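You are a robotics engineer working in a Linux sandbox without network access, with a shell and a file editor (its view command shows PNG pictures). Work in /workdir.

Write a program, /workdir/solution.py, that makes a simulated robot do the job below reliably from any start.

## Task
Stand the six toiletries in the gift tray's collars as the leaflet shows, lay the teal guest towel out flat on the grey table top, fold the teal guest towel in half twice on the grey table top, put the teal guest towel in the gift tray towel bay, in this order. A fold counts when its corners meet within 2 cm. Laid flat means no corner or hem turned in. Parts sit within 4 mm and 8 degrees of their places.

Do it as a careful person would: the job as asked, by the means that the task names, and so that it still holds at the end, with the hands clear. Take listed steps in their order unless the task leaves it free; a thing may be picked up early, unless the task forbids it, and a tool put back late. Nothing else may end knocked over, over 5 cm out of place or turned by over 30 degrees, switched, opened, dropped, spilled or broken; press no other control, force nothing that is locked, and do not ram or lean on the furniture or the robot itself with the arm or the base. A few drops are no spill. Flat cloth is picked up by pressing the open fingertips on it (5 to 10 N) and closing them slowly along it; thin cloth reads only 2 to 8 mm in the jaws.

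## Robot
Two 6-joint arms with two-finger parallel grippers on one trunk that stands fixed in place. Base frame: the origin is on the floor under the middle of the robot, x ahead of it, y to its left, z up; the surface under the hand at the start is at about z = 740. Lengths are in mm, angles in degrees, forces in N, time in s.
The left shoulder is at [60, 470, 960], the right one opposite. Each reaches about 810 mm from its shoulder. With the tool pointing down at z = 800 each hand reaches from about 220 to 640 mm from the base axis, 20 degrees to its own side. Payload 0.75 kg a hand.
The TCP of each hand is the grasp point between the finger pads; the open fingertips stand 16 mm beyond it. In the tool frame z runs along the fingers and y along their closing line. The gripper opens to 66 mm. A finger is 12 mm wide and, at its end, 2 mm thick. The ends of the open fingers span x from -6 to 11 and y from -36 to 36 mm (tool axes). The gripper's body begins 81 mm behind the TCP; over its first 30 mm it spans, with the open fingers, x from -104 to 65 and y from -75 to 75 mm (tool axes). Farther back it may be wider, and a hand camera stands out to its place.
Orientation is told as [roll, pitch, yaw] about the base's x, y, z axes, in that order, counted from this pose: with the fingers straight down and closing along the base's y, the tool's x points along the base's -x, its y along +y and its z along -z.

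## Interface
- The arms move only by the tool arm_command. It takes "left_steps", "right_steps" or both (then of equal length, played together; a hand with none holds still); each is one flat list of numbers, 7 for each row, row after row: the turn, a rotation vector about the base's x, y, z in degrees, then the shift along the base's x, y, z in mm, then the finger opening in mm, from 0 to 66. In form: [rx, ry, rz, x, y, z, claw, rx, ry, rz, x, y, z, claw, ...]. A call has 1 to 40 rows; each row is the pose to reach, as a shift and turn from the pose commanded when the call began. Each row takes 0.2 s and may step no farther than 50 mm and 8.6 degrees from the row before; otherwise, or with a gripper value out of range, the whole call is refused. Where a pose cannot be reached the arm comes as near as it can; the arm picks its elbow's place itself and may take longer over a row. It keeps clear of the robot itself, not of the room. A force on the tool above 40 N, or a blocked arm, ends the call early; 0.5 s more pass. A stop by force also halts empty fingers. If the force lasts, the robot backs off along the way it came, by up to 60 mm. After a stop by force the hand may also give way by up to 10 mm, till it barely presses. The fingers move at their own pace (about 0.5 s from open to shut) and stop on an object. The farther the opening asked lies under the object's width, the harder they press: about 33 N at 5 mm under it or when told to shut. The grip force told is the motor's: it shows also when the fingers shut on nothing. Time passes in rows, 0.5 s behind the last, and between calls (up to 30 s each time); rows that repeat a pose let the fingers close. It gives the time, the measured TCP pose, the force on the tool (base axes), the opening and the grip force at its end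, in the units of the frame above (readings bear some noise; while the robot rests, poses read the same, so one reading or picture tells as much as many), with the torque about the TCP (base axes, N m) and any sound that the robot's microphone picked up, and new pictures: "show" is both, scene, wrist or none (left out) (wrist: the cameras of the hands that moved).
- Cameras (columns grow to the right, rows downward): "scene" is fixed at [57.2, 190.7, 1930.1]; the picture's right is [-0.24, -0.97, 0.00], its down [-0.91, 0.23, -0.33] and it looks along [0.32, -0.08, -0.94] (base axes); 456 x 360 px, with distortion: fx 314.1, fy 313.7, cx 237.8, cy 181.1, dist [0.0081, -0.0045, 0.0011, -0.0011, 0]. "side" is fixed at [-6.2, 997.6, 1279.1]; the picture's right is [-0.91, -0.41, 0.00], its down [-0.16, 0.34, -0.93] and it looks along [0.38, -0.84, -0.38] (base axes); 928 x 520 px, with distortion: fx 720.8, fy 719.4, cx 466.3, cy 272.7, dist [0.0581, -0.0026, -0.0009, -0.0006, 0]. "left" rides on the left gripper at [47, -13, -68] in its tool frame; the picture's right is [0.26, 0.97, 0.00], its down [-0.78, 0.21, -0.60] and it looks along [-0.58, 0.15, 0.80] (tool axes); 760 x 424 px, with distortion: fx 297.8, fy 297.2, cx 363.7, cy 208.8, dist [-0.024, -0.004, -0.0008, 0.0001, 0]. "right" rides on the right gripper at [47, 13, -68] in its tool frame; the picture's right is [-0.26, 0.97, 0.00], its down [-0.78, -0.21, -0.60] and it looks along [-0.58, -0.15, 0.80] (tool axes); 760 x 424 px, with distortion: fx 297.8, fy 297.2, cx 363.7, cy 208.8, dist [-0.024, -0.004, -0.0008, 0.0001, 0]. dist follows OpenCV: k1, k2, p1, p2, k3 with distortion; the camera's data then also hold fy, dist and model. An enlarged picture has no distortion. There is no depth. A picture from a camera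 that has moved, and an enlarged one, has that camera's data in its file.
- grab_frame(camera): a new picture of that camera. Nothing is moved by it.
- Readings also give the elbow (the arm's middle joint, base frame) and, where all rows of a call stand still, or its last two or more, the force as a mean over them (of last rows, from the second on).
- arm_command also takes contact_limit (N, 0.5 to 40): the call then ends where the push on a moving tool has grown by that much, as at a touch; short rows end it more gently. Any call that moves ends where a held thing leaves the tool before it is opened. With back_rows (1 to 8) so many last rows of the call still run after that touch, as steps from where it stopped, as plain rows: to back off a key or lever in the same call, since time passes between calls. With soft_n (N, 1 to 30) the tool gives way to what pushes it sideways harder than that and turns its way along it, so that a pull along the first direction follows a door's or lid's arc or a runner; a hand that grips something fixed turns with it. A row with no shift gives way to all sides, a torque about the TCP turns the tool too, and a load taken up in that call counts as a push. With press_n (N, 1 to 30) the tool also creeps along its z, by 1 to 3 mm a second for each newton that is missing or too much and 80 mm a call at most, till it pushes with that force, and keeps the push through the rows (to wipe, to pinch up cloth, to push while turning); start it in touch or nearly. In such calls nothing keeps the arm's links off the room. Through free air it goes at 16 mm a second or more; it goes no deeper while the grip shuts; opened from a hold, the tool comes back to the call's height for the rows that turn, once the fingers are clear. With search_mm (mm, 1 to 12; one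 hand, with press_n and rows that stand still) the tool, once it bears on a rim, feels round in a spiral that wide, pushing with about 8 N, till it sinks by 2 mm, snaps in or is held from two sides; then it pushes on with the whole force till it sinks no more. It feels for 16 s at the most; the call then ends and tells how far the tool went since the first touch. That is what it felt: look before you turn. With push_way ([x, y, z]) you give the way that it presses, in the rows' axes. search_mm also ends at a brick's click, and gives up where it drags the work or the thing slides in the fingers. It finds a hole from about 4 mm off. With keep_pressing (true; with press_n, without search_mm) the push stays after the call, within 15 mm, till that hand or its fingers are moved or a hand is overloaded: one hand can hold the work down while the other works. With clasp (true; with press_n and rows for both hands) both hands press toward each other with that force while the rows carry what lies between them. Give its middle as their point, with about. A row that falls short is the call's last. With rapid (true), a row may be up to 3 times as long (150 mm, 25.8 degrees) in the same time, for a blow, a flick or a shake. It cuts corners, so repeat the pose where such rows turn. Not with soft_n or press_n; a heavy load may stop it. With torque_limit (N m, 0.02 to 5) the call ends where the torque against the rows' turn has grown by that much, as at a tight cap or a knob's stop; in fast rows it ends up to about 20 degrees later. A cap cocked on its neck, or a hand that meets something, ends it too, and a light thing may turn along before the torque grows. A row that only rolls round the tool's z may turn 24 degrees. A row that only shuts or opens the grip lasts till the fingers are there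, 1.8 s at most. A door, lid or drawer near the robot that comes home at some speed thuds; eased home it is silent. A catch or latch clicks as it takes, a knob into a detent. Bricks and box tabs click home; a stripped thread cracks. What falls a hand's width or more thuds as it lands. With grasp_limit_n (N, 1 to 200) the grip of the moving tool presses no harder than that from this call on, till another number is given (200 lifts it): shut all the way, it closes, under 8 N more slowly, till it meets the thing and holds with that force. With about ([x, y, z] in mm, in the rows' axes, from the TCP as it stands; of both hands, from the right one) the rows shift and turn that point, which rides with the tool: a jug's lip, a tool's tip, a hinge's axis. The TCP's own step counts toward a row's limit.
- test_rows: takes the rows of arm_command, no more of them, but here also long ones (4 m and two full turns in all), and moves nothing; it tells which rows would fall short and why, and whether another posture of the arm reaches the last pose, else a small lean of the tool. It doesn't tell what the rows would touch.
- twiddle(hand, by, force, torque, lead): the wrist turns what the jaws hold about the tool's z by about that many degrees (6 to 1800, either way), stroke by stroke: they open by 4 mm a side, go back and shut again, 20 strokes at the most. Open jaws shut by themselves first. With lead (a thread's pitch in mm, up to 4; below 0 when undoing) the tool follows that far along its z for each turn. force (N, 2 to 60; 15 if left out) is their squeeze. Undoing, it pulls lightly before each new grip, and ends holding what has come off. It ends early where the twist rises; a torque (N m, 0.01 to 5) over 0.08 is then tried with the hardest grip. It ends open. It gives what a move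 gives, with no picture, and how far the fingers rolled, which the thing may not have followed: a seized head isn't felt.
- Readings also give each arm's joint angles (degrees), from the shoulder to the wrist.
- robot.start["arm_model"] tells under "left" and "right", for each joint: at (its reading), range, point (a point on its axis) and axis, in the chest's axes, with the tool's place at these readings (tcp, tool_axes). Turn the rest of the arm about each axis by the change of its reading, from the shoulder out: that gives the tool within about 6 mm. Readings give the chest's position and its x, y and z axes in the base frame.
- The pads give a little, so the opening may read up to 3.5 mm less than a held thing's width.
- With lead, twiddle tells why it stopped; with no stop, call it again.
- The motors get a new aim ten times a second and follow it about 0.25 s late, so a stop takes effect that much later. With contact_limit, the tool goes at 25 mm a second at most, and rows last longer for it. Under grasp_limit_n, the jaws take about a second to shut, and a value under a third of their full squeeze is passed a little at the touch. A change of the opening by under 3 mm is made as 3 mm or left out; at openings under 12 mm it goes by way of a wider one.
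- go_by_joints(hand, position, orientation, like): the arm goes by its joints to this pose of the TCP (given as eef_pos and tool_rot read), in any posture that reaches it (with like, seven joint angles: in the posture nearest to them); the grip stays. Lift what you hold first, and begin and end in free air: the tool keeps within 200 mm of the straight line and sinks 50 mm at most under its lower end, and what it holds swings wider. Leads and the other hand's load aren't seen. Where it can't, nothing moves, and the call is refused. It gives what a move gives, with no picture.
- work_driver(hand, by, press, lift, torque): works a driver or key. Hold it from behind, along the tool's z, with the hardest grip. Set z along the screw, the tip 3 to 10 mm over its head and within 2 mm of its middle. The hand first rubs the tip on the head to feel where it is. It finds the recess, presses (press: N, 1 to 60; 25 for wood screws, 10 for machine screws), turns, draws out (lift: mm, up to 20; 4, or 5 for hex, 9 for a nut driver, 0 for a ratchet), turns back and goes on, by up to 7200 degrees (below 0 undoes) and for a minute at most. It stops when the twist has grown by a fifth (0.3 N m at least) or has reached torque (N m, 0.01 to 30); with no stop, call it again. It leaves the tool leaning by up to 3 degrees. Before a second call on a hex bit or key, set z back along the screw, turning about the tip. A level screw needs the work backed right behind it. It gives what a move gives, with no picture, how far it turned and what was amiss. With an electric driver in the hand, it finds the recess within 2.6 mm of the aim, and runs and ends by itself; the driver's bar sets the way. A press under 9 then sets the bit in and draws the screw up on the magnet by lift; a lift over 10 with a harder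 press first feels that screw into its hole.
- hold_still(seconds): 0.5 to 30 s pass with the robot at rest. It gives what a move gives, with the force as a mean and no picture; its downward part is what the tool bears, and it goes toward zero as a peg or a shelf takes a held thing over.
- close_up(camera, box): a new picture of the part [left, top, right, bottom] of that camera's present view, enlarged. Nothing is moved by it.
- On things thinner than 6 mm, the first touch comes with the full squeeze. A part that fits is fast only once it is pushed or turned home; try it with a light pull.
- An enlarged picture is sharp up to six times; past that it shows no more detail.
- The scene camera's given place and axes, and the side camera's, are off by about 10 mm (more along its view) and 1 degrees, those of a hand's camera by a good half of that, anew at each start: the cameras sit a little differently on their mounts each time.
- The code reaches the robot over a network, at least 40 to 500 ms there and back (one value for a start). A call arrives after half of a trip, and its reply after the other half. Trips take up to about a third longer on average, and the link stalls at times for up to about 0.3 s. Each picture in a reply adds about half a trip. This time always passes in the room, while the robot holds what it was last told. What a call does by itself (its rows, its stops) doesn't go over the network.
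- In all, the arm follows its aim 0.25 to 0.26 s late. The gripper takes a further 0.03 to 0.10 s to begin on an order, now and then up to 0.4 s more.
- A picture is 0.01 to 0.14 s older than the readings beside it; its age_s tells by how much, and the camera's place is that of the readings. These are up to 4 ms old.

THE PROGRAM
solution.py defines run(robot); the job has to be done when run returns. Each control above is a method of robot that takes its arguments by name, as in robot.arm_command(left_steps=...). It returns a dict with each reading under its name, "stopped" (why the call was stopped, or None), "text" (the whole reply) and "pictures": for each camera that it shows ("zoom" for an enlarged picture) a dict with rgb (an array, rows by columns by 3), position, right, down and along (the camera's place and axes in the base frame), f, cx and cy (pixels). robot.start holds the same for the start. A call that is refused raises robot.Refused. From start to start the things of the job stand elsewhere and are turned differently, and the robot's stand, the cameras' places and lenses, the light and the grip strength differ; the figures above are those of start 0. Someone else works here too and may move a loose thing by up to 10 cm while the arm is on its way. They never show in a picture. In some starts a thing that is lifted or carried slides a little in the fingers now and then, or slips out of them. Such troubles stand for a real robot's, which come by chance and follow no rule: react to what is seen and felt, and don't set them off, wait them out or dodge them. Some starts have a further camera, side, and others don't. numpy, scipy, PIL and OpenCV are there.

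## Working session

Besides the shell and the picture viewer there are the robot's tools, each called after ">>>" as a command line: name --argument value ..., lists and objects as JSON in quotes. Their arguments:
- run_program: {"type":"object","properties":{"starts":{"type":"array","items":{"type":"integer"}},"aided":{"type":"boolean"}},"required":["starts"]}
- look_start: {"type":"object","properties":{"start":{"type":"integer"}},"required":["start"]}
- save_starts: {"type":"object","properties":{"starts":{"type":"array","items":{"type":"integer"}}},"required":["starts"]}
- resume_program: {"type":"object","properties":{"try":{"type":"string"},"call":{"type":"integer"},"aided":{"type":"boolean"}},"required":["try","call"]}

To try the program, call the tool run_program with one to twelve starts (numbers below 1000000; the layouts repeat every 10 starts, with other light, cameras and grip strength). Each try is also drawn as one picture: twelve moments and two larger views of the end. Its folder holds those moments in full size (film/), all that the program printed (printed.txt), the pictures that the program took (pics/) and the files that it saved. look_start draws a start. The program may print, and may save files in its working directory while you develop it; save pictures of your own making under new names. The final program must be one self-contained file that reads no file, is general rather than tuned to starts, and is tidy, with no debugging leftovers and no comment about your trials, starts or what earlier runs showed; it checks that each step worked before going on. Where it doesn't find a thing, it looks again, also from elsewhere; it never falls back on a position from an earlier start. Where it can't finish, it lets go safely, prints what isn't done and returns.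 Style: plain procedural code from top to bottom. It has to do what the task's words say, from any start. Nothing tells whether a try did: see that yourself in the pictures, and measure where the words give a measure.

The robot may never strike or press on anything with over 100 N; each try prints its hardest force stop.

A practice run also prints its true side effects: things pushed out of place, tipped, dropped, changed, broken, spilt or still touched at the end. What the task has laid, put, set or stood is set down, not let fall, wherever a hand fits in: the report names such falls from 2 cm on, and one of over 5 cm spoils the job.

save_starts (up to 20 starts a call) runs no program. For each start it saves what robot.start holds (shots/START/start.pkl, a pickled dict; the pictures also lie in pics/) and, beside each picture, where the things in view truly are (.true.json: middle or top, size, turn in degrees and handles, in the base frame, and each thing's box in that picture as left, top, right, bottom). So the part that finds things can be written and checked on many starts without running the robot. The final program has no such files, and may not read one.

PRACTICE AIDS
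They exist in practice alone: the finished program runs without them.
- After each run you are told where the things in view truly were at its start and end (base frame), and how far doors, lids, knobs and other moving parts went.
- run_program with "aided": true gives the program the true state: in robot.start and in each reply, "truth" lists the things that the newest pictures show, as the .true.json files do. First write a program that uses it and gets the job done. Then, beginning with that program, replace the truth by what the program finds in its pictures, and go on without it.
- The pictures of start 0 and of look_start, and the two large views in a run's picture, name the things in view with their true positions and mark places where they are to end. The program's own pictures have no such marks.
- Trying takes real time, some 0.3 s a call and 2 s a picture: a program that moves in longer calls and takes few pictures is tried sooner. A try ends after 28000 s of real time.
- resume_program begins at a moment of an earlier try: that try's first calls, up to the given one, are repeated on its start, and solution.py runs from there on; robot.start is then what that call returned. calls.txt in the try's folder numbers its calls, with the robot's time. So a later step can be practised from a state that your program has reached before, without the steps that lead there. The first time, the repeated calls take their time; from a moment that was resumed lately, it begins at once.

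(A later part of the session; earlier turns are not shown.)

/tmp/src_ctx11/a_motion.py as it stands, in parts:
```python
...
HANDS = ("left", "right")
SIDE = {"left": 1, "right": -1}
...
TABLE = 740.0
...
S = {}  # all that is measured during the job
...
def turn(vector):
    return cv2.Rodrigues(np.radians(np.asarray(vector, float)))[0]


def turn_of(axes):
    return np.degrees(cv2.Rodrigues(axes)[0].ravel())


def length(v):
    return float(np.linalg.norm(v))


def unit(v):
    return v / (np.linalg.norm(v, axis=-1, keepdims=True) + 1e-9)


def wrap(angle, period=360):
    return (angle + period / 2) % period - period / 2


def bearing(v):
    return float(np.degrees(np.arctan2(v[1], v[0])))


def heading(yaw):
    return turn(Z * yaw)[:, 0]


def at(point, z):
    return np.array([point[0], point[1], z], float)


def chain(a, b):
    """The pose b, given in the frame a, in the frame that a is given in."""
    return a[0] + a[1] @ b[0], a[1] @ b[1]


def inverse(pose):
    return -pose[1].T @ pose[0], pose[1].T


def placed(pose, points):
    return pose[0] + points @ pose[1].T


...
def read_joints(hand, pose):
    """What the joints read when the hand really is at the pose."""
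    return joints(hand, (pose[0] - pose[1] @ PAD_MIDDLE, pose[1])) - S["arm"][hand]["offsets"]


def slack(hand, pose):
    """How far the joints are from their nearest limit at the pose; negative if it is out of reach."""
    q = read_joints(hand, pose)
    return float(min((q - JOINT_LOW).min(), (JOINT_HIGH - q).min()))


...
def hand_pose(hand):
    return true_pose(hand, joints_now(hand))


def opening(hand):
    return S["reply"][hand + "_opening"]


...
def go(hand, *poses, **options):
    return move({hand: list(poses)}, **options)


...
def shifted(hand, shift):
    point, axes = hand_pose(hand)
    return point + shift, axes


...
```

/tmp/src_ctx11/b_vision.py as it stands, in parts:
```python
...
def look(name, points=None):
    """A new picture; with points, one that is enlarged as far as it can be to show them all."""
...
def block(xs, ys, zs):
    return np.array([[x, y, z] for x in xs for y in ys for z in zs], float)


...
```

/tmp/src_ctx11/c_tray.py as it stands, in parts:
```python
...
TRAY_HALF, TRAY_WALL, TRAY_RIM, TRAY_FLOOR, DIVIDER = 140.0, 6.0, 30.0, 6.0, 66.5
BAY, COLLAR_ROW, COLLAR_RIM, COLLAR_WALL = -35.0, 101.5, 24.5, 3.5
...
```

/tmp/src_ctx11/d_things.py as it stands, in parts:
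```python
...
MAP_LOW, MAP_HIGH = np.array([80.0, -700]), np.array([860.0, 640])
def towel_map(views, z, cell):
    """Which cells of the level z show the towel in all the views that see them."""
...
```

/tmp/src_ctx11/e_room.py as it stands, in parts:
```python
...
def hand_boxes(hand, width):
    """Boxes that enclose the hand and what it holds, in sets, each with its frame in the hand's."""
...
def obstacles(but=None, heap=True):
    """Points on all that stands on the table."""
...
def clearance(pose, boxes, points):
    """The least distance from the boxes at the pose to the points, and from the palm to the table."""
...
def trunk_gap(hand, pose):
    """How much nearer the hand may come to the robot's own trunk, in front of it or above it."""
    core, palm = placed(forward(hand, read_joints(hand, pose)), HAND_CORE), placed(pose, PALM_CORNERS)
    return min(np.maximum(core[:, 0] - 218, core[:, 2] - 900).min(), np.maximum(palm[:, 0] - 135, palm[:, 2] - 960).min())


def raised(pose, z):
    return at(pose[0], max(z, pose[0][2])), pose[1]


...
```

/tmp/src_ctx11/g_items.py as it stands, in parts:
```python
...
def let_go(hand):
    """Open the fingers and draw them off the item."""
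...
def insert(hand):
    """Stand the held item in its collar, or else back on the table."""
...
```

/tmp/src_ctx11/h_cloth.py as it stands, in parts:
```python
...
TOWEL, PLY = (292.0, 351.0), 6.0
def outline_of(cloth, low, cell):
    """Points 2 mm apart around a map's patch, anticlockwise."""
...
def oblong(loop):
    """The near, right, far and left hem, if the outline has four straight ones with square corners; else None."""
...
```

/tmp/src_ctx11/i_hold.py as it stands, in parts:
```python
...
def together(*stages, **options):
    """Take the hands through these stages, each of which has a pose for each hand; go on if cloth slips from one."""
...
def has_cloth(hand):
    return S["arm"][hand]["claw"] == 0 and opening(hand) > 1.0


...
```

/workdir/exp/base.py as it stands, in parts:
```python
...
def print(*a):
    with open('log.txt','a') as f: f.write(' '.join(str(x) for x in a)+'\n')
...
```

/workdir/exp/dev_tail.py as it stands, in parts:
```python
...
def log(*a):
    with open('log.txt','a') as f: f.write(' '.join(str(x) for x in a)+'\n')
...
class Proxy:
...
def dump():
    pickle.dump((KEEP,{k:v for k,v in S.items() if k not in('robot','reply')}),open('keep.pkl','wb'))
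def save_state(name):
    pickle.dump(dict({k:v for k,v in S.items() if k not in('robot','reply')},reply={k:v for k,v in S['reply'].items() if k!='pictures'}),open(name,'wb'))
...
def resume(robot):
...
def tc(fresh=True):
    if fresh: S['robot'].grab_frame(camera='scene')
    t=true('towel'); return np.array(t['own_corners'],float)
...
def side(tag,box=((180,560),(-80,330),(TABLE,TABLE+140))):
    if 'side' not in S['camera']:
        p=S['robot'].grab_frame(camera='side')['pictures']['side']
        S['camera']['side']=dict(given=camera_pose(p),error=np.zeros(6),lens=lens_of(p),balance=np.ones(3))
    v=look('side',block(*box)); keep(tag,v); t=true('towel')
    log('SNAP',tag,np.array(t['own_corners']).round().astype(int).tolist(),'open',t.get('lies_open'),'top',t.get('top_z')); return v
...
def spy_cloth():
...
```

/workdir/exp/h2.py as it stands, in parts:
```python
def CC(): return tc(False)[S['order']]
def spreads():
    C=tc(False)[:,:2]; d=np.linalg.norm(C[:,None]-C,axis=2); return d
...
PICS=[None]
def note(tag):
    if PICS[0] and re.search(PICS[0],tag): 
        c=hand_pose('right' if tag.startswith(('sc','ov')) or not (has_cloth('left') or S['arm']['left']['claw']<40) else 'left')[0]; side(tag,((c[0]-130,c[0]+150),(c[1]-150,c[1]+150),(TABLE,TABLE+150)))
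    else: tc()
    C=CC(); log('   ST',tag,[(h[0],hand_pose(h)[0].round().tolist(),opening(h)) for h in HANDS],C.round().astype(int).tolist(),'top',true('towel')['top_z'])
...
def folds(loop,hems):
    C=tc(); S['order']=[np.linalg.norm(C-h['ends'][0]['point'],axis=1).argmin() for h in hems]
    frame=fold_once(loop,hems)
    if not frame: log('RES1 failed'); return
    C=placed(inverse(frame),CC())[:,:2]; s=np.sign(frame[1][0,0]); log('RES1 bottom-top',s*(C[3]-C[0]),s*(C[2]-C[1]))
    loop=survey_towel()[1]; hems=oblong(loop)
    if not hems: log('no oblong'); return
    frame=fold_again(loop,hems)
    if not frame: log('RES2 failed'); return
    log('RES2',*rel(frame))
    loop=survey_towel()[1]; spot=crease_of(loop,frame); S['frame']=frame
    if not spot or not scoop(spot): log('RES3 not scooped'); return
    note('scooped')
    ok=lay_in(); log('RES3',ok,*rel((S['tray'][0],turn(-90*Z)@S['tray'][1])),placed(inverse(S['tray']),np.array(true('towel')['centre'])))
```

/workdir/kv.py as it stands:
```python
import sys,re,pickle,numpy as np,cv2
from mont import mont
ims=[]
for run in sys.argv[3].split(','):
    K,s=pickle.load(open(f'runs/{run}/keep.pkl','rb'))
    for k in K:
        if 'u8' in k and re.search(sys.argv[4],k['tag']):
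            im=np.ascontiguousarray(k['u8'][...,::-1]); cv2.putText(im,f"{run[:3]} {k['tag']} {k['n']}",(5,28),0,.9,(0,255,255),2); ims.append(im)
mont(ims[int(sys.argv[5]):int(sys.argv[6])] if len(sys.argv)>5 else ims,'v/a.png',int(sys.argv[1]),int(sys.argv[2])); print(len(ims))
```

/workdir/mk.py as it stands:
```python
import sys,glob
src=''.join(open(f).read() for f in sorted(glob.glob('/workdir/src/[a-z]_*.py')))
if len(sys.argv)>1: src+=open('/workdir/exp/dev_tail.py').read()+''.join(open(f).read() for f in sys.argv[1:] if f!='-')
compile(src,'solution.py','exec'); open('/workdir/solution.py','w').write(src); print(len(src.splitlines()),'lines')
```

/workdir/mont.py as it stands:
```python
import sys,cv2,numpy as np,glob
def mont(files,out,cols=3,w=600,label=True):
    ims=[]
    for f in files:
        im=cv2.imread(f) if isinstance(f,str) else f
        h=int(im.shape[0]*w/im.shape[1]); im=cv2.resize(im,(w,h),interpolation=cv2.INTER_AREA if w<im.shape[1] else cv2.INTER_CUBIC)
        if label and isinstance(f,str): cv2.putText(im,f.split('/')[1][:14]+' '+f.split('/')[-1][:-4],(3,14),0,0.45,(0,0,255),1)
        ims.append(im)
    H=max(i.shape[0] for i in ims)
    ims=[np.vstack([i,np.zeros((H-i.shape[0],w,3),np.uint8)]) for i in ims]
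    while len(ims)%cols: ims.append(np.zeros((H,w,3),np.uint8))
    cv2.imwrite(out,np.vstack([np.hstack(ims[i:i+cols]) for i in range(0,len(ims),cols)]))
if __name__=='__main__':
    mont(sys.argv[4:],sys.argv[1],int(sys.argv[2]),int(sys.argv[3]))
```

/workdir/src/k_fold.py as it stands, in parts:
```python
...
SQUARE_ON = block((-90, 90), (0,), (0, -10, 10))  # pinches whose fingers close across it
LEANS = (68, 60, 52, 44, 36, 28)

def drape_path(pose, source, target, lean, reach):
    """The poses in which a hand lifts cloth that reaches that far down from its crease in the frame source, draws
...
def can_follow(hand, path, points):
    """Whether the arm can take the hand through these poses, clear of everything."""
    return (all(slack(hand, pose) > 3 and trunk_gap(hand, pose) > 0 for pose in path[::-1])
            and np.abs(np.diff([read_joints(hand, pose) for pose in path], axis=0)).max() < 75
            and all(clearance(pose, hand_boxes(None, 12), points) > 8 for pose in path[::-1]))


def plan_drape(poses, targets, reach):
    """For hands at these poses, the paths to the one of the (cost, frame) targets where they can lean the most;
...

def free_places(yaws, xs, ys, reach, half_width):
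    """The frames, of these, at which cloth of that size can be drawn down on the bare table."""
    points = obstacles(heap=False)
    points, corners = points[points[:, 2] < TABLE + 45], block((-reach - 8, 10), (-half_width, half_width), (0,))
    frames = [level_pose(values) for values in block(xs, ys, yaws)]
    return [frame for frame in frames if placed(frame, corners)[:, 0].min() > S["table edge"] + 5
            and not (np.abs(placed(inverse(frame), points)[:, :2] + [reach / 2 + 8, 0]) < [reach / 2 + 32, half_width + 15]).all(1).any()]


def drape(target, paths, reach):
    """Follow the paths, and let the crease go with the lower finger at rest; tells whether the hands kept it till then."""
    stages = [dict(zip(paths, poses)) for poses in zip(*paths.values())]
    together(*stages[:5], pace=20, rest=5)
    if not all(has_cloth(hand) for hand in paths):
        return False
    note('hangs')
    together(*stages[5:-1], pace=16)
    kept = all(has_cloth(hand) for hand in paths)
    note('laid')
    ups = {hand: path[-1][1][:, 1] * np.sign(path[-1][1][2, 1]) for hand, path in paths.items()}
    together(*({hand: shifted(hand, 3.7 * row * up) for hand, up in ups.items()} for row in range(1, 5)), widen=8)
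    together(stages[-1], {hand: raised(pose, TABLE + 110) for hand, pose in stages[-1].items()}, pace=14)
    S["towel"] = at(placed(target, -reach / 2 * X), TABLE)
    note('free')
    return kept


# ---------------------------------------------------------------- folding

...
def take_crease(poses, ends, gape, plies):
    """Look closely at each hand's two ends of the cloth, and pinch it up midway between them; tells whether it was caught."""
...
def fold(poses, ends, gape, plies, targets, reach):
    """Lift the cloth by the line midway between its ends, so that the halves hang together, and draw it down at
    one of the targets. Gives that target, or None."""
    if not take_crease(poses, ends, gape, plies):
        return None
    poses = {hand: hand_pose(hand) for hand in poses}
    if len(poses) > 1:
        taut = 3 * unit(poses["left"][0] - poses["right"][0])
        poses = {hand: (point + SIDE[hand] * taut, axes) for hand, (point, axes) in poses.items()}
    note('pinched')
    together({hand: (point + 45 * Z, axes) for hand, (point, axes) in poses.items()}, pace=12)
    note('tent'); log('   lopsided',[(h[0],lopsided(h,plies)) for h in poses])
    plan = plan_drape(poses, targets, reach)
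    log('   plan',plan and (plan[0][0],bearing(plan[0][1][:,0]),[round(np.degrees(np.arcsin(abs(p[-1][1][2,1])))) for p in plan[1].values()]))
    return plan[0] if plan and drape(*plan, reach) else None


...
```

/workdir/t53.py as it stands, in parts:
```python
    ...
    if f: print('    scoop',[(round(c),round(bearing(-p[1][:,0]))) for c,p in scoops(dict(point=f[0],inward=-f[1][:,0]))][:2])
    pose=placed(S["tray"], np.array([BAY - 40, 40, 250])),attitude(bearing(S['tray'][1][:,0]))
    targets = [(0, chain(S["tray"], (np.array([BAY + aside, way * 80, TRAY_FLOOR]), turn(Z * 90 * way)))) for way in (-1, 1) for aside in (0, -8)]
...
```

View /workdir/v/a.png

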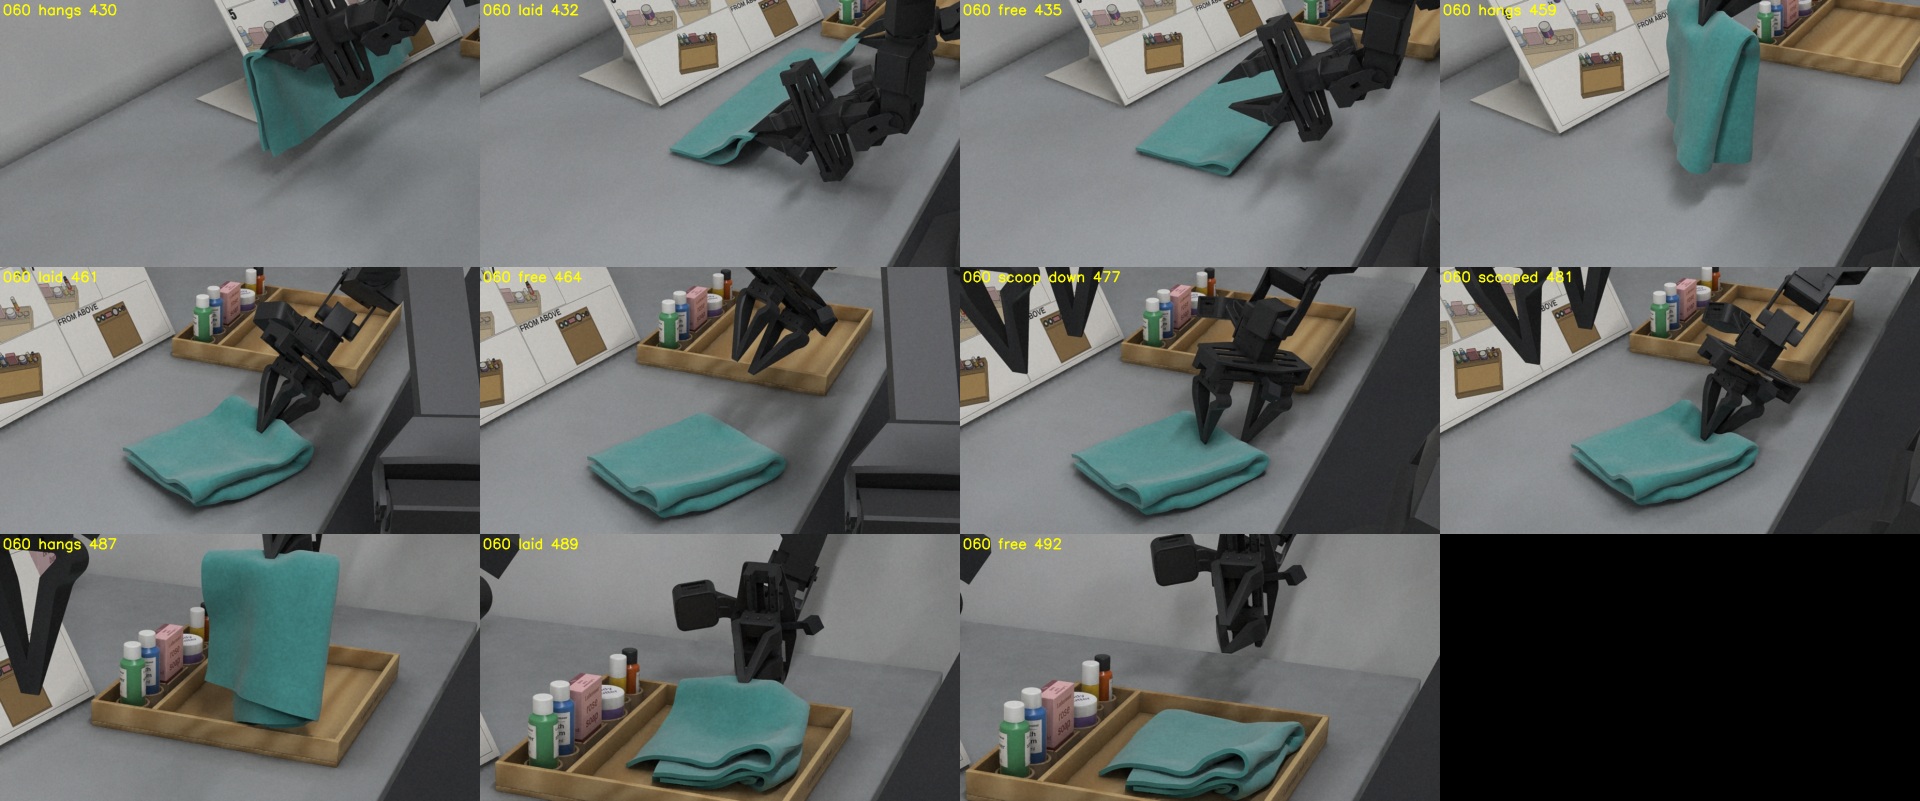

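```bash
cd /workdir && cat > exp/w14.py <<'E'
def path2(pose, source, target, lean, reach, low, tail, lean0=None, steep=0):
    point, axes = chain(inverse(source), pose)
    spin = wrap(bearing(target[1][:, 0]) - bearing(source[1][:, 0]))
    lean0=lean if lean0 is None else lean0
    def stage(x,z,l): return chain((placed(target,np.array([x,0,z])), turn(Z * spin) @ source[1]), (point, turn(Y * l) @ axes))
    low=max(low,75 * heading(lean)[1] - 97 * heading(lean)[0]+12)
    x0=-reach-14+steep
    return [stage(x0,reach+35,lean0),stage(x0,reach+18,lean0),stage(x0/2-20+steep/2,(reach+low)/2+18,lean0),stage(-25,low+18,lean),stage(0,low,lean),stage(tail,low,lean)]
def trials(poses,targets,reach,params):
    plan=plan_drape(poses,targets,reach); target,paths=plan
    middle = np.mean([point for point, _ in poses.values()], axis=0)
    line = np.cross(Z, poses["left"][0] - poses["right"][0]) if len(poses) > 1 else next(iter(poses.values()))[1][:, 1]
    src=min([(middle,turn(Z*y)) for y in (bearing(line),bearing(-line))],key=lambda s:length(turn_of(drape_path(poses['left'],s,target,44,reach)[-1][1]@paths['left'][-1][1].T)))
    stages = [dict(zip(paths, p)) for p in zip(*paths.values())]
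    together(*stages[:5], pace=20, rest=5); pts=obstacles(heap=False)
    for prm in params:
        P={h:path2(p,src,target,prm[0],reach,*prm[1:]) for h,p in poses.items()}
        if not all(can_follow(h,p,pts) for h,p in P.items()): log('RES skip',prm); continue
        st=[dict(zip(P,p)) for p in zip(*P.values())]
        together({h:(p[0]+placed((0*X,target[1]),np.array([60,0,0])),p[1]) for h,p in st[0].items()},st[0],pace=22,rest=6)
        tc(); H=placed(inverse(target),CC())
        together(*st[1:5],pace=16); tc(); C=placed(inverse(target),CC())[:,:2]; s0=spreads().max()
        if prm[2]: together(st[5],pace=10); tc()
        D=placed(inverse(target),CC())[:,:2]
        log('RES',prm,'hang',(H-H[0]).round().astype(int)[1:].tolist(),'laid',(C-C[0]).round().astype(int)[1:].tolist(),'tail',(D-D[0]).round().astype(int)[1:].tolist(),s0.round(),spreads().max().round(),[opening(h) for h in P]) if len(P)==1 else log('RES',prm,'hang',(H[3]-H[0]).round(),(H[2]-H[1]).round(),'laid',(C[3]-C[0]).round(),(C[2]-C[1]).round(),'tail',(D[3]-D[0]).round(),(D[2]-D[1]).round(),[opening(h) for h in P])
        side(str(prm),((300,620),(-80,330),(TABLE,TABLE+80)))
    return target,P
def fold(poses, ends, gape, plies, targets, reach):
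    if not take_crease(poses, ends, gape, plies): return None
    poses = {hand: hand_pose(hand) for hand in poses}
    if len(poses) > 1:
        taut = 3 * unit(poses["left"][0] - poses["right"][0])
        poses = {hand: (point + SIDE[hand] * taut, axes) for hand, (point, axes) in poses.items()}
    together({hand: (point + 45 * Z, axes) for hand, (point, axes) in poses.items()}, pace=12)
    params=[(68,10,0),(60,10,25),(54,10,30),(45,10,30),(30,10,30),(54,10,30,68),(45,10,30,68),(54,10,30,68,25),(54,10,30,54,25),(54,10,30,68,-15),(54,10,30,80),(54,10,30,68)] if plies==1 else [(44,10,25),(44,10,25,52),(44,10,25,60),(36,10,25),(44,10,25,44,25),(44,10,25,44,-30),(44,10,25,20),(44,10,25,0),(44,10,25)]
    target,P=trials(poses,targets,reach,params)
    ups = {hand: path[-1][1][:, 1] * np.sign(path[-1][1][2, 1]) for hand, path in P.items()}
    together(*({hand: shifted(hand, 3.7 * row * up) for hand, up in ups.items()} for row in range(1, 5)), widen=8)
    together({h:shifted(h,18*target[1][:,0]+22*Z) for h in P},{h:shifted(h,18*target[1][:,0]+95*Z) for h in P},pace=14)
    S["towel"] = at(placed(target, -reach / 2 * X), TABLE); note('free')
    return target
def lay_in():
    here, ahead = hand_pose("right"), bearing(S["tray"][1][:, 0])
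    way=bearing(S['frame'][1][:,0]); spin=wrap(ahead-90-way)
    T=lambda x,y,z: placed(S['tray'],np.array([x,y,z]))
    A=lambda share: turn(Z*spin*share)@here[1]
    p0=here[0]+10*Z; p1=at(T(BAY,TRAY_HALF+110,0),TABLE+25)
    path=[(p0,A(0)),((p0+p1)/2+15*heading(way),A(0.5)),(p1,A(1)),(T(BAY,TRAY_HALF+50,52),A(1)),(T(BAY,TRAY_HALF-30,52),A(1)),(T(BAY,0,48),A(1)),(T(BAY,-50,34),A(1)),(T(BAY,-68,24),A(1))]
    pts=obstacles(heap=False); log('   plan',[(round(slack('right',p)),round(trunk_gap('right',p)),round(clearance(p,hand_boxes(None,12),pts))) for p in path])
    for a,b in ((0,3),(3,5),(5,6),(6,8)):
        go('right',*path[a:b],pace=14); note('free %d'%b)
    up=path[-1][1][:,1]*np.sign(path[-1][1][2,1])
    go('right',*(shifted('right', 3.7 * row * up) for row in range(1, 5)), widen=8)
    go('right',shifted('right',-18*Y+22*Z),shifted('right',-18*Y+95*Z),pace=14); note('free')
    return True
def body(robot):
    spy_cloth(); PICS[0]='hangs|laid|free|scoop'
    views=[look(h) for h in HANDS]; loop=outline_of(towel_map(views,TABLE+PLY/2,2.0),MAP_LOW,2.0); hems=oblong(loop)
    folds(loop,hems)
def run(robot):
    robot=Proxy(robot); resume(robot)
    try: body(robot)
    except Exception: log(traceback.format_exc()); print('failed')
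    log('END',robot.n); dump(); save_state('state.pkl')
E
python3 mk.py exp/h2.py exp/w14.py
```

```text
2547 lines
```

>>> resume_program --try "052_start11" --call 404 --aided true

```text
start 11: the program ran to its end; ended at 784 s after 91 calls; force stops 0; side effects: none; picture: runs/061_start11/film.png
truly, at the start (base frame, mm): small shower gel bottle middle [383.0, 390.0, 783.0], turned 75.0 degrees; small bath foam bottle middle [301.0, 250.0, 783.0], turned -65.0 degrees; rose soap carton middle [551.0, 297.0, 775.0], turned 161.0 degrees; body butter jar middle [328.0, 551.0, 760.0], turned -42.0 degrees; lip balm stick middle [395.0, 243.0, 773.0], turned -49.0 degrees; bath oil vial middle [421.0, 338.0, 772.0], turned -77.0 degrees; teal guest towel middle [494.0, 59.0, 763.0], its own corners [[453.0, 135.0, 743.0], [442.0, 30.0, 743.0], [499.0, -85.0, 743.0], [501.0, 133.0, 751.0]], 22% lying open; grey table top top [578.0, 50.0, 740.0], turned 90.0 degrees; gift tray towel bay top [378.0, -260.0, 746.0], turned 90.0 degrees; gift tray middle [413.0, -260.0, 755.0], turned -90.0 degrees; gift set leaflet middle [715.0, -3.0, 873.0], turned -100.0 degrees
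truly, at the end (base frame, mm): small shower gel bottle middle [515.0, -148.0, 789.0], turned 121.0 degrees; small bath foam bottle middle [515.0, -188.0, 789.0], turned 10.0 degrees; rose soap carton middle [516.0, -242.0, 781.0], turned 90.0 degrees; body butter jar middle [515.0, -301.0, 766.0], turned -133.0 degrees; lip balm stick middle [516.0, -344.0, 779.0], turned -47.0 degrees; bath oil vial middle [515.0, -375.0, 778.0], turned -62.0 degrees; teal guest towel middle [378.0, -266.0, 757.0], its own corners [[461.0, -200.0, 763.0], [448.0, -192.0, 760.0], [451.0, -169.0, 749.0], [452.0, -185.0, 749.0]], 28% lying open; grey table top top [578.0, 50.0, 740.0], turned 90.0 degrees; gift tray towel bay top [378.0, -260.0, 746.0], turned 90.0 degrees; gift tray middle [413.0, -260.0, 755.0], turned -90.0 degrees
```

```bash
cd /workdir; grep -E "ST |RES|goals|plan|lopsided|Error|short" runs/061_start11/log.txt | cut -c1-260; python3 kv.py 5 380 061_start11 '.' | tail -2
```

```text
   goals [('l', [378.8, 290.0], [375.9, 289.0, 746.0], [376.2, 288.4, 740.9]), ('r', [360.7, -24.6], [362.3, -22.5, 746.0], [367.3, -16.3, 744.7])]
   ST down [('l', [376.0, 288.0, 741.0], 39.8), ('r', [367.0, -16.0, 745.0], 39.8)] [[237, 315, 745], [218, -32, 745], [508, -51, 743], [530, 304, 744]] top 754.0
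RES skip (68, 10, 0)
RES skip (60, 10, 25)
RES skip (54, 10, 30)
RES skip (45, 10, 30)
RES skip (30, 10, 30)
RES skip (54, 10, 30, 68)
RES (45, 10, 30, 68) hang [-11.  -5.  11.] [-11.  -4.   6.] laid [-50. -17.] [-3. -3.] tail [-30. -14.] [-3. -4.] [3.8, 4.8]
RES skip (54, 10, 30, 68, 25)
RES skip (54, 10, 30, 54, 25)
RES skip (54, 10, 30, 68, -15)
RES skip (54, 10, 30, 80)
RES skip (54, 10, 30, 68)
   ST free [('l', [403.0, 293.0, 855.0], 31.6), ('r', [401.0, -15.0, 855.0], 31.6)] [[519, 301, 743], [549, -45, 743], [552, -41, 748], [549, 315, 761]] top 764.0
RES1 bottom-top [30. 14.] [3. 4.]
   goals [('l', [484.0, 136.0], [485.7, 137.5, 749.0], [486.8, 137.4, 743.0])]
   ST down [('l', [487.0, 137.0, 743.0], 59.5), ('r', [290.0, -491.0, 1046.0], 65.5)] [[519, 301, 743], [549, -45, 743], [552, -41, 748], [549, 314, 762]] top 765.0
RES skip (44, 10, 25)
RES skip (44, 10, 25, 52)
RES skip (44, 10, 25, 60)
RES (36, 10, 25) hang [[0, 8, -29], [9, 4, -17], [-38, 16, 16]] laid [[-19, 1], [18, 13], [8, 15]] tail [[-21, 1], [16, 13], [8, 15]] 39.0 39.0 [8.8]
RES skip (44, 10, 25, 44, 25)
RES skip (44, 10, 25, 44, -30)
RES skip (44, 10, 25, 20)
RES skip (44, 10, 25, 0)
RES skip (44, 10, 25)
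   ST free [('l', [311.0, 50.0, 846.0], 31.6), ('r', [289.0, -491.0, 1047.0], 65.5)] [[460, 164, 753], [470, 183, 743], [462, 145, 744], [469, 149, 754]] top 778.0
RES2 38.8 [[-1, -6], [-22, -7], [15, 5], [8, 9]]
   ST scoop down [('l', [293.0, 491.0, 1035.0], 65.5), ('r', [317.0, 61.0, 751.0], 62.1)] [[460, 164, 753], [470, 183, 743], [462, 145, 744], [469, 149, 754]] top 778.0
   ST scooped [('l', [293.0, 491.0, 1035.0], 65.5), ('r', [339.0, 94.0, 751.0], 8.2)] [[468, 172, 753], [478, 191, 743], [469, 153, 744], [476, 156, 754]] top 778.0
   plan [(5, 33, 55), (-3, 79, 29), (9, 148, 2), (11, 149, 34), (13, 149, 35), (19, 150, 45), (22, 150, 41), (22, 150, 21)]
   ST free 3 [('l', [292.0, 491.0, 1035.0], 65.5), ('r', [373.0, -16.0, 752.0], 8.1)] [[443, 120, 753], [447, 142, 743], [454, 106, 745], [457, 111, 756]] top 776.0
   ST free 5 [('l', [292.0, 492.0, 1035.0], 65.5), ('r', [373.0, -155.0, 792.0], 8.1)] [[444, -26, 754], [447, -3, 743], [454, -38, 745], [458, -36, 757]] top 817.0
   ST free 6 [('l', [292.0, 491.0, 1034.0], 65.5), ('r', [374.0, -259.0, 791.0], 8.1)] [[444, -137, 773], [447, -117, 777], [450, -130, 763], [459, -142, 775]] top 815.0
   ST free 8 [('l', [292.0, 492.0, 1034.0], 65.5), ('r', [375.0, -328.0, 767.0], 8.1)] [[448, -192, 760], [451, -169, 749], [452, -185, 749], [461, -200, 763]] top 791.0
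   ST free [('l', [292.0, 492.0, 1034.0], 65.5), ('r', [379.0, -335.0, 871.0], 32.1)] [[448, -192, 760], [451, -169, 749], [452, -185, 749], [461, -200, 763]] top 779.0
RES3 True 32.6 [[5, -5], [-17, -2], [-1, -1], [13, 8]] [-31.7  -4.2  16.3]
11
```

View /workdir/v/a.png

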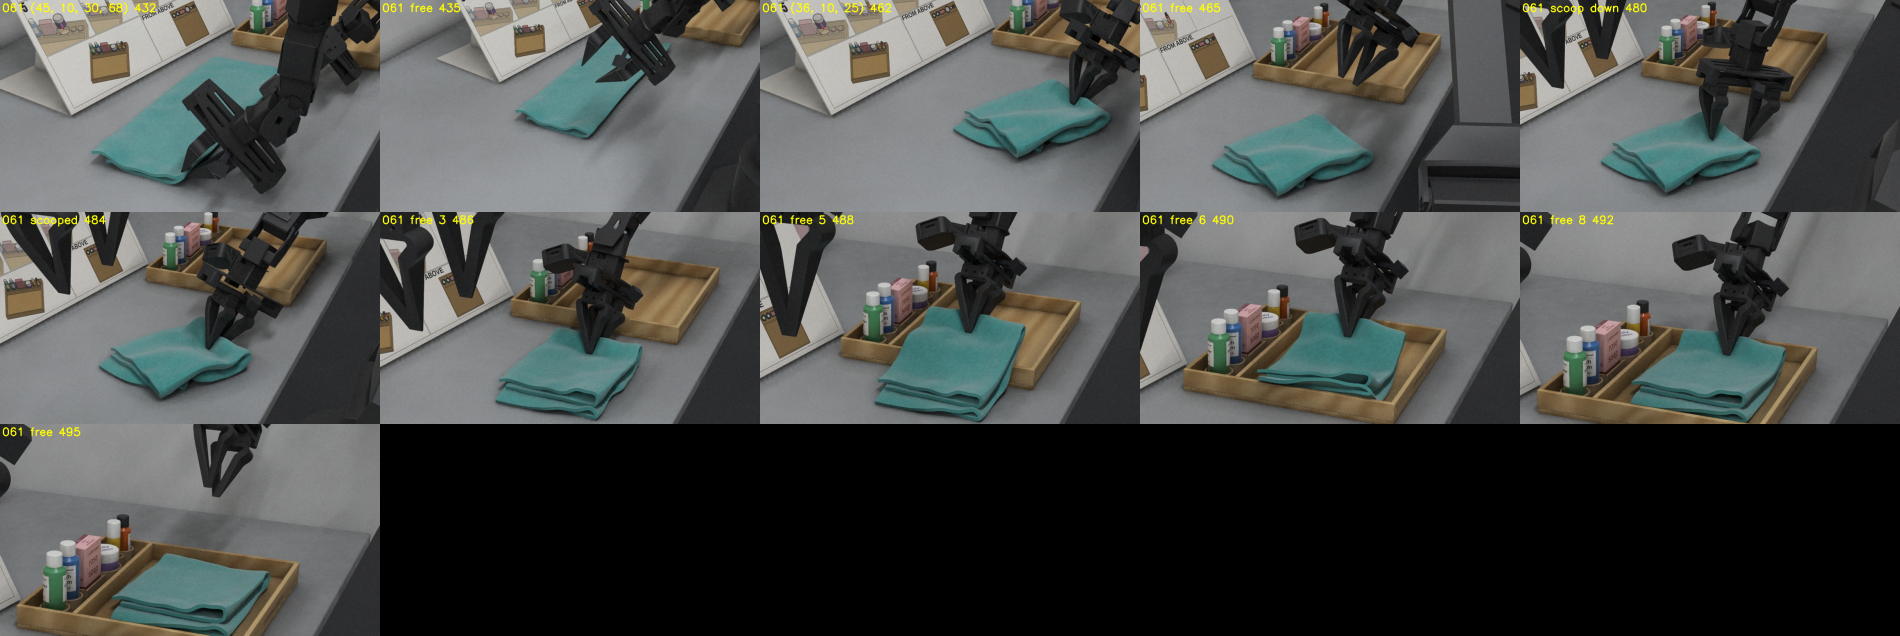

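```bash
cd /workdir && grep -E "^#" runs/061_start11/log.txt | grep real= | awk '{print $1,$2,$3,$4}' | cut -c1-70 | head -70; cat src/b_vision.py | sed -n 1,140p
```

```text
#408 t=641 real=6 move<travel<take_crease
#410 t=644 real=10 move<travel<take_crease
#412 t=646 real=13 move<together<take_crease<fold
#415 t=648 real=18 move<together<take_crease<fold
#416 t=649 real=18 move<together<come_down<take_crease
#417 t=650 real=19 move<settle<come_down<take_crease
#418 t=651 real=21 move<together<come_down<take_crease
#419 t=653 real=25 press<come_down<take_crease<fold
#421 t=662 real=64 press<gather<take_crease<fold
#422 t=663 real=69 set_claws<gather<take_crease<fold
#423 t=664 real=75 move<together<fold<fold_once
#424 t=670 real=104 move<together<trials<fold
#425 t=673 real=113 move<together<trials<fold
#427 t=677 real=127 move<together<trials<fold
#429 t=679 real=133 move<together<trials<fold
#433 t=681 real=144 move<together<fold<fold_once
#434 t=684 real=149 move<together<fold<fold_once
#436 t=686 real=152 move<stand_off<survey_towel<survey_
#437 t=688 real=154 move<travel<stand_off
#438 t=690 real=156 move<travel<stand_off
#441 t=695 real=162 move<travel<park
#442 t=703 real=172 move<travel<take_crease
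#444 t=705 real=174 move<together<take_crease<fold
#446 t=707 real=176 move<together<take_crease<fold
#447 t=708 real=177 move<together<come_down<take_crease
#448 t=709 real=178 move<settle<come_down<take_crease
#449 t=710 real=179 move<together<come_down<take_crease
#450 t=712 real=183 press<come_down<take_crease<fold
#452 t=715 real=197 press<gather<take_crease<fold
#453 t=716 real=202 set_claws<gather<take_crease<fold
#454 t=718 real=206 move<together<fold<fold_again
#455 t=724 real=223 move<together<trials<fold
#456 t=727 real=229 move<together<trials<fold
#458 t=732 real=242 move<together<trials<fold
#460 t=733 real=248 move<together<trials<fold
#463 t=735 real=257 move<together<fold<fold_again
#464 t=738 real=260 move<together<fold<fold_again
#466 t=739 real=263 move<stand_off<survey_towel<survey_
#467 t=742 real=265 move<travel<stand_off
#468 t=746 real=267 move<travel<stand_off
#471 t=750 real=272 move<travel<park
#472 t=755 real=275 move<travel<touch_cloth
#474 t=756 real=278 move<together<come_down<touch_cloth
#475 t=757 real=278 move<settle<come_down<touch_cloth
#476 t=758 real=279 move<settle<come_down<touch_cloth
#477 t=760 real=281 move<together<come_down<touch_cloth
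#478 t=762 real=285 press<come_down<touch_cloth<scoop
#481 t=765 real=297 move<scoop<folds
#482 t=768 real=306 press<gather<scoop<folds
#483 t=769 real=310 set_claws<gather<scoop<folds
#485 t=772 real=326 move<lay_in<folds
#487 t=775 real=342 move<lay_in<folds
#489 t=778 real=353 move<lay_in<folds
#491 t=780 real=363 move<lay_in<folds
#493 t=781 real=373 move<lay_in<folds
#494 t=784 real=381 move<lay_in<folds


# ---------------------------------------------------------------- pictures

FINGERTIPS = 3.8 * X  # the point between the visible ends of the fingers


def camera_pose(picture):
    u, _, v = np.linalg.svd(np.array([picture["right"], picture["down"], picture["along"]], float).T)
    return np.array(picture["position"], float), u @ v


def set_up_cameras(robot):
    S["camera"] = {}
    for name in ("scene",) + HANDS:
        picture = robot.start["pictures"][name]
        pose = camera_pose(picture)
        if name in HANDS:
            pose = chain(inverse(forward(name, joints_now(name))), pose)
        S["camera"][name] = dict(given=pose, error=np.zeros(6), lens=lens_of(picture), balance=np.ones(3),
                                 fingers=chain(inverse(pose), (FINGERTIPS, np.eye(3))))


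def lens_of(picture):
    return dict(focus=np.array([picture["f"], picture.get("fy", picture["f"])]),
                middle=np.array([picture["cx"], picture["cy"]]),
                dist=np.array(picture.get("dist", np.zeros(5)), float),
                size=np.array(picture["rgb"].shape[1::-1]))


def lens_pose(name, q):
    """Where a camera really is; q is what the joints of a hand's camera read."""
    camera = S["camera"][name]
    if name not in HANDS:
        return nudged(camera["given"], camera["error"])
    axes = turn(camera["error"][:3]) @ camera["given"][1]
    return chain(forward(name, q + S["arm"][name]["offsets"]), (FINGERTIPS - axes @ camera["fingers"][0], axes))


def view_of(name, picture):
    camera = S["camera"][name]
    q = joints(name, chain(camera_pose(picture), inverse(camera["given"]))) if name in HANDS else None
    rgb = cv2.GaussianBlur(picture["rgb"].astype(np.float32), (0, 0), 0.7)
    return dict(lens_of(picture), name=name, q=q, pose=lens_pose(name, q), raw=rgb,
                rgb=rgb * camera["balance"].astype(np.float32), opening=opening(name) if name in HANDS else None)


def look(name, points=None):
    """A new picture; with points, one that is enlarged as far as it can be to show them all."""
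    if points is not None:
        lens = S["camera"][name]["lens"]
        pixels = project(dict(lens, pose=lens_pose(name, joints_now(name) if name in HANDS else None)), points)
        low, high = pixels.min(0), pixels.max(0)
        half = lens["size"] / 2 * max(((high - low) / lens["size"]).max(), 1 / 6)
        if (half < 0.45 * lens["size"]).all():
            middle = np.clip((low + high) / 2, half, lens["size"] - half)
            box = [int(round(v)) for v in (*(middle - half), *(middle + half))]
            return view_of(name, S["robot"].close_up(camera=name, box=box)["pictures"]["zoom"])
    return view_of(name, S["robot"].grab_frame(camera=name)["pictures"][name])


def learn_balance(view):
    """Take the grey of the table for the camera's white."""
    pixels = view["raw"][::3, ::3].reshape(-1, 3)
    bright = pixels.max(1)
    grey = pixels[(bright > 70) & (bright < 245) & (np.ptp(pixels, axis=1) < 0.22 * bright)]
    if len(grey) > 500:
        S["camera"][view["name"]]["balance"] = np.median(grey.mean(1, keepdims=True) / grey, axis=0)
    view["rgb"] = view["raw"] * S["camera"][view["name"]]["balance"].astype(np.float32)


def project(view, points):
    local = (np.asarray(points, float) - view["pose"][0]) @ view["pose"][1]
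    flat = local[..., :2] / np.maximum(local[..., 2:], 1.0)
    x, y = flat[..., 0], flat[..., 1]
    k1, k2, p1, p2, k3 = view["dist"]
    r2 = np.minimum(x * x + y * y, 3.0)
    gain = 1 + r2 * (k1 + r2 * (k2 + r2 * k3))
    bent = np.stack([x * gain + 2 * p1 * x * y + p2 * (r2 + 2 * x * x),
                     y * gain + 2 * p2 * x * y + p1 * (r2 + 2 * y * y)], axis=-1)
    return view["middle"] + view["focus"] * bent


def on_level(view, pixels, z):
    """The points at height z that these pixels show."""
    (fx, fy), (cx, cy) = view["focus"], view["middle"]
    flat = cv2.undistortPoints(np.array(pixels, float).reshape(-1, 1, 2).copy(),
                               np.array([[fx, 0, cx], [0, fy, cy], [0, 0, 1]]), view["dist"])[:, 0]
    rays = np.c_[flat, np.ones(len(flat))] @ view["pose"][1].T
    points = view["pose"][0] + rays * (z - view["pose"][0][2]) / np.minimum(rays[:, 2:], -0.05)
    return points.reshape(np.shape(pixels)[:-1] + (3,))


def scale_at(view, points):
    """Pixels to the mm at these points."""
    return view["focus"][0] / np.maximum(20.0, (points - view["pose"][0]) @ view["pose"][1][:, 2])


def sample(image, pixels):
    """The image's values at rows of pixels; NaN outside it."""
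    return cv2.remap(image, pixels.astype(np.float32), None, cv2.INTER_LINEAR,
                     borderMode=cv2.BORDER_CONSTANT, borderValue=(np.nan,) * 3)


def tint(rgb, hue, narrow=1.5):
    """How strongly each pixel shows the hue: 0 for grey and for other hues, 0.5 for a full colour."""
    r, g, b = rgb[..., 0], rgb[..., 1], rgb[..., 2]
    total = r + g + b + 40
    u, v = (r - (g + b) / 2) / total, 0.866 * (g - b) / total
    cos, sin = np.cos(np.radians(hue)), np.sin(np.radians(hue))
    return np.maximum(u * cos + v * sin - narrow * np.abs(v * cos - u * sin), 0).astype(np.float32)


def brightness(rgb):
    return np.log(rgb.mean(-1) + 15).astype(np.float32)


def hull_mask(view, points):
    mask = np.zeros(view["size"][::-1], np.uint8)
    pixels = np.clip(project(view, points), -5000, 5000)
    cv2.fillConvexPoly(mask, cv2.convexHull(np.round(pixels * 8).astype(np.int32)), 1, shift=3)
    return mask.astype(bool)


def from_above(view, image, low, high, z, cell):
    """The image laid out over the level z from corner low to corner high; rows go along x, columns along y."""
    xs, ys = np.meshgrid(np.arange(low[0], high[0], cell), np.arange(low[1], high[1], cell), indexing="ij")
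    return sample(image, project(view, np.dstack([xs, ys, np.full(xs.shape, z)])))


def grown(mask, pixels):
    size = 2 * int(round(pixels)) + 1
    return cv2.dilate(mask.astype(np.uint8), cv2.getStructuringElement(cv2.MORPH_ELLIPSE, (size, size))) > 0


# ---------------------------------------------------------------- fitting a known shape to its edges

def find_edges(view, pose, edges, reach):
    """Look across each edge, up to reach mm either way, for the steepest drop of its image.
    edges is a list of (image, least drop, points, directions along, directions outward)."""
```

```bash
cd /workdir && python3 - <<'E'
s=open('src/k_fold.py').read()
a=s.index('LEANS = (68'); b=s.index('def free_places')
s=s[:a]+'''LEANS = [68, 60, 52, 44, 36, 28, 14, 0]


def COURSE(reach):
    return (-reach - 22, reach + 16), (-reach + 38, reach - 14), (-reach / 2 + 4, reach / 2 + 18), (-24, 32), (0, 14), (18, 40)


def can_be(hand, pose, points):
    return slack(hand, pose) > 3 and trunk_gap(hand, pose) > 0 and clearance(pose, hand_boxes(None, 12), points) > 12


def drape_path(hand, pose, source, target, reach, points):
    """The poses in which a hand lifts cloth that reaches that far down from its crease in the frame source, draws
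    it down along the x of the frame target till the crease lies at that frame's point, and then backs off. The more
    it leans, the less the plies slide on each other. Gives (cost, poses); the cost is infinite if it cannot follow."""
    point, axes = chain(inverse(source), pose)
    spin, course = wrap(bearing(target[1][:, 0]) - bearing(source[1][:, 0])), COURSE(reach)

    def stage(middle, lean, share=1.0):
        return chain((middle, turn(Z * spin * share) @ source[1]), (point, turn(Y * lean * share) @ axes))

    leans, middles = [], placed(target, np.insert(course, 1, 0, axis=1))
    for middle in middles[:-1]:
        leans.append(next((lean for lean in LEANS if can_be(hand, stage(middle, lean), points)), None))
        if leans[-1] is None:
            return np.inf, None
    lifted = raised(source, middles[0][2] + 20)[0]
    path = ([stage(lifted + share * (middles[0] + 20 * Z - lifted), leans[0], share) for share in np.linspace(0, 1, 5)]
            + [stage(middle, lean) for middle, lean in zip(middles, leans + leans[-1:])])
    smooth = np.abs(np.diff([read_joints(hand, pose) for pose in path], axis=0)).max() < 75
    return LEANS[0] - np.mean(leans) if smooth and all(can_be(hand, pose, points) for pose in path[:5]) else np.inf, path


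def plan_drape(poses, targets, reach):
    """For hands at these poses, the best of the (cost, frame) targets and the paths to it; None if there is none."""
    points, best = obstacles(heap=False), (np.inf, None)
    middle = np.mean([point for point, _ in poses.values()], axis=0)
    line = np.cross(Z, poses["left"][0] - poses["right"][0]) if len(poses) > 1 else next(iter(poses.values()))[1][:, 1]
    for cost, target in sorted(targets, key=lambda entry: entry[0]):
        for yaw in (bearing(line), bearing(-line)):
            spin, paths = abs(wrap(yaw - bearing(target[1][:, 0]))), {}
            total = cost + spin / 45 if len(poses) == 1 or spin < 60 else np.inf
            for hand in sorted(poses, reverse=True):
                if total < best[0]:
                    more, paths[hand] = drape_path(hand, poses[hand], (middle, turn(Z * yaw)), target, reach, points)
                    total += more
            best = min(best, (total, (target, paths)), key=lambda entry: entry[0])
    return best[1]


'''+s[b:]
s=s.replace("block((-reach - 8, 10),","block((-reach - 8, 10),").replace("[round(np.degrees(np.arcsin(abs(p[-1][1][2,1])))) for p in plan[1].values()]","[[round(np.degrees(np.arcsin(abs(q[1][2,1])))) for q in p[5:10]] for p in plan[1].values()]")
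a=s.index('def lay_in')
s=s[:a]+'''def lay_in(way):
    """Draw the towel, which the right hand holds by its crease and which trails behind it from that bearing, along
    the table, over the tray's rim and into the towel bay."""
    point, axes = hand_pose("right")
    start = placed(inverse(S["tray"]), point)
    corners = [point + 8 * Z] + [placed(S["tray"], np.array([BAY, y, z])) for y, z in (
        (max(start[1] - 110, TRAY_HALF + 95), 22), (TRAY_HALF + 90, 22), (TRAY_HALF + 35, 52), (0, 50), (-50, 34), (-70, 24))]
    tail, path = point - 105 * heading(way), []
    for first, last in zip(corners, corners[1:]):
        for spot in np.linspace(first, last, int(length(last - first) / 30) + 2)[1:]:
            tail = spot - 105 * heading(bearing(spot - tail))
            path.append(dict(right=(spot, turn(Z * wrap(bearing(spot - tail) - way)) @ axes)))
    pts=obstacles(heap=False); log('   plan',[(round(slack('right',p['right'])),round(trunk_gap('right',p['right'])),round(clearance(p['right'],hand_boxes(None,12),pts))) for p in path])
    together(dict(right=(corners[0], axes)), *path, pace=16)
    kept = has_cloth("right")
    note('laid')
    let_go(dict(right=raised(shifted("right", -10 * Y), TABLE + 50)))
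    S["towel"] = at(placed(S["tray"], BAY * X), TABLE)
    note('free')
    return kept
'''
a=s.index('def drape(target'); b=s.index('# ---------------------------------------------------------------- folding')
s=s[:a]+'''def let_go(clear):
    """Open the leaning hands with their lower fingers at rest, and take them away by these poses."""
    ups = {hand: axes[:, 1] * np.sign(axes[2, 1]) for hand, (_, axes) in clear.items()}
    together(*({hand: shifted(hand, 3.7 * row * up) for hand, up in ups.items()} for row in range(1, 5)), widen=8)
    together(clear, {hand: raised(pose, TABLE + 110) for hand, pose in clear.items()}, pace=14)


def drape(target, paths, reach):
    """Follow the paths and let the crease go; tells whether the hands kept it till then."""
    stages = [dict(zip(paths, poses)) for poses in zip(*paths.values())]
    together(*stages[:5], pace=20, rest=6)
    if not all(has_cloth(hand) for hand in paths):
        return False
    note('hangs')
    together(*stages[5:-1], pace=16)
    kept = all(has_cloth(hand) for hand in paths)
    note('laid')
    let_go(stages[-1])
    S["towel"] = at(placed(target, -reach / 2 * X), TABLE)
    note('free')
    return kept


'''+s[b:]
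open('src/k_fold.py','w').write(s)
s=open('t53.py').read()
s=s.replace("[round(np.degrees(np.arcsin(abs(p[-1][1][2,1])))) for p in plan[1].values()]","[[round(np.degrees(np.arcsin(abs(q[1][2,1])))) for q in p[5:10]] for p in plan[1].values()]")
s=s[:s.index("    pose=placed(S")]
open('t53.py','w').write(s)
E
sed -i 's/ok=lay_in();/ok=lay_in(bearing(-spot["inward"]));/' exp/h2.py; time python3 t53.py
```

```text
0 100.0 230.0
    178 (array([395., 110.]), 180, [[68, 68, 68, 52, 44], [68, 68, 68, 60, 52]]) [(-90, 0), (90, 7)] 1.4
    60 (array([350.,  60.]), -135, [[68, 68, 68, 52, 44]]) [(0, 0)] 0.5
    scoop [(12, -51)]
1 145.0 236.9045835560836
    122 (array([410., 125.]), 180, [[68, 68, 68, 52, 44], [68, 68, 68, 60, 52]]) [(-90, 0), (90, 7)] 1.3
    68 (array([350.,  60.]), -135, [[68, 68, 68, 52, 44]]) [(0, 0)] 0.7
    scoop [(12, -51)]
2 100.0 230.0
    280 (array([410., 110.]), 180, [[68, 68, 68, 52, 44], [68, 68, 68, 60, 52]]) [(-90, 0), (90, 7)] 2.6
    72 (array([330.,  80.]), -120, [[68, 68, 68, 52, 44]]) [(0, 0)] 0.6
    scoop [(13, -36)]
3 100.0 230.0
    283 (array([410., 110.]), 180, [[68, 68, 68, 52, 44], [68, 68, 68, 60, 52]]) [(-90, 0), (90, 7)] 2.9
    67 (array([350.,  60.]), -135, [[68, 68, 68, 52, 44]]) [(0, 0)] 0.6
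    scoop [(12, -51)]
4 100.0 212.0
    134 (array([365.,  35.]), 0, [[68, 68, 68, 52, 44], [68, 68, 68, 60, 44]]) [(-90, 0), (90, 7)] 1.1
    54 (array([370.,  40.]), -150, [[68, 68, 68, 60, 44]]) [(0, 0)] 0.5
    scoop [(10, 120), (11, 114)]
5 100.0 212.0
    85 (array([350.,  80.]), 0, [[68, 68, 68, 44, 36], [68, 68, 68, 52, 44]]) [(-90, 0), (90, 7)] 0.9
    31 (array([330.,  80.]), -120, [[68, 68, 68, 52, 44]]) [(0, 0)] 0.3
    scoop [(13, -36)]
6 115.0 292.3521562744756
    223 (array([410., 110.]), 180, [[68, 68, 68, 52, 44], [68, 68, 68, 60, 52]]) [(-90, 0), (90, 7)] 2.3
    40 (array([350.,  60.]), -135, [[68, 68, 68, 52, 44]]) [(0, 0)] 0.3
    scoop [(12, -51)]
7 100.0 240.5933235969672
    231 (array([410., 110.]), 180, [[68, 68, 68, 52, 44], [68, 68, 68, 60, 52]]) [(-90, 0), (90, 7)] 2.2
    67 (array([350.,  60.]), -135, [[68, 68, 68, 52, 44]]) [(0, 0)] 0.6
    scoop [(12, -51)]
8 100.0 230.0
    210 (array([410., 110.]), 180, [[68, 68, 68, 52, 44], [68, 68, 68, 60, 52]]) [(-90, 0), (90, 7)] 1.6
    62 (array([330.,  80.]), -120, [[68, 68, 68, 52, 44]]) [(0, 0)] 0.5
    scoop [(13, -36)]
9 100.0 241.80072707945283
    256 (array([410., 110.]), 180, [[68, 68, 68, 52, 44], [68, 68, 68, 60, 52]]) [(-90, 0), (90, 7)] 2.5
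    69 (array([350.,  60.]), -135, [[68, 68, 68, 52, 44]]) [(0, 0)] 0.5
    scoop [(12, -51)]
real	1m18.899s
user	1m18.839s
sys	0m0.088s
```

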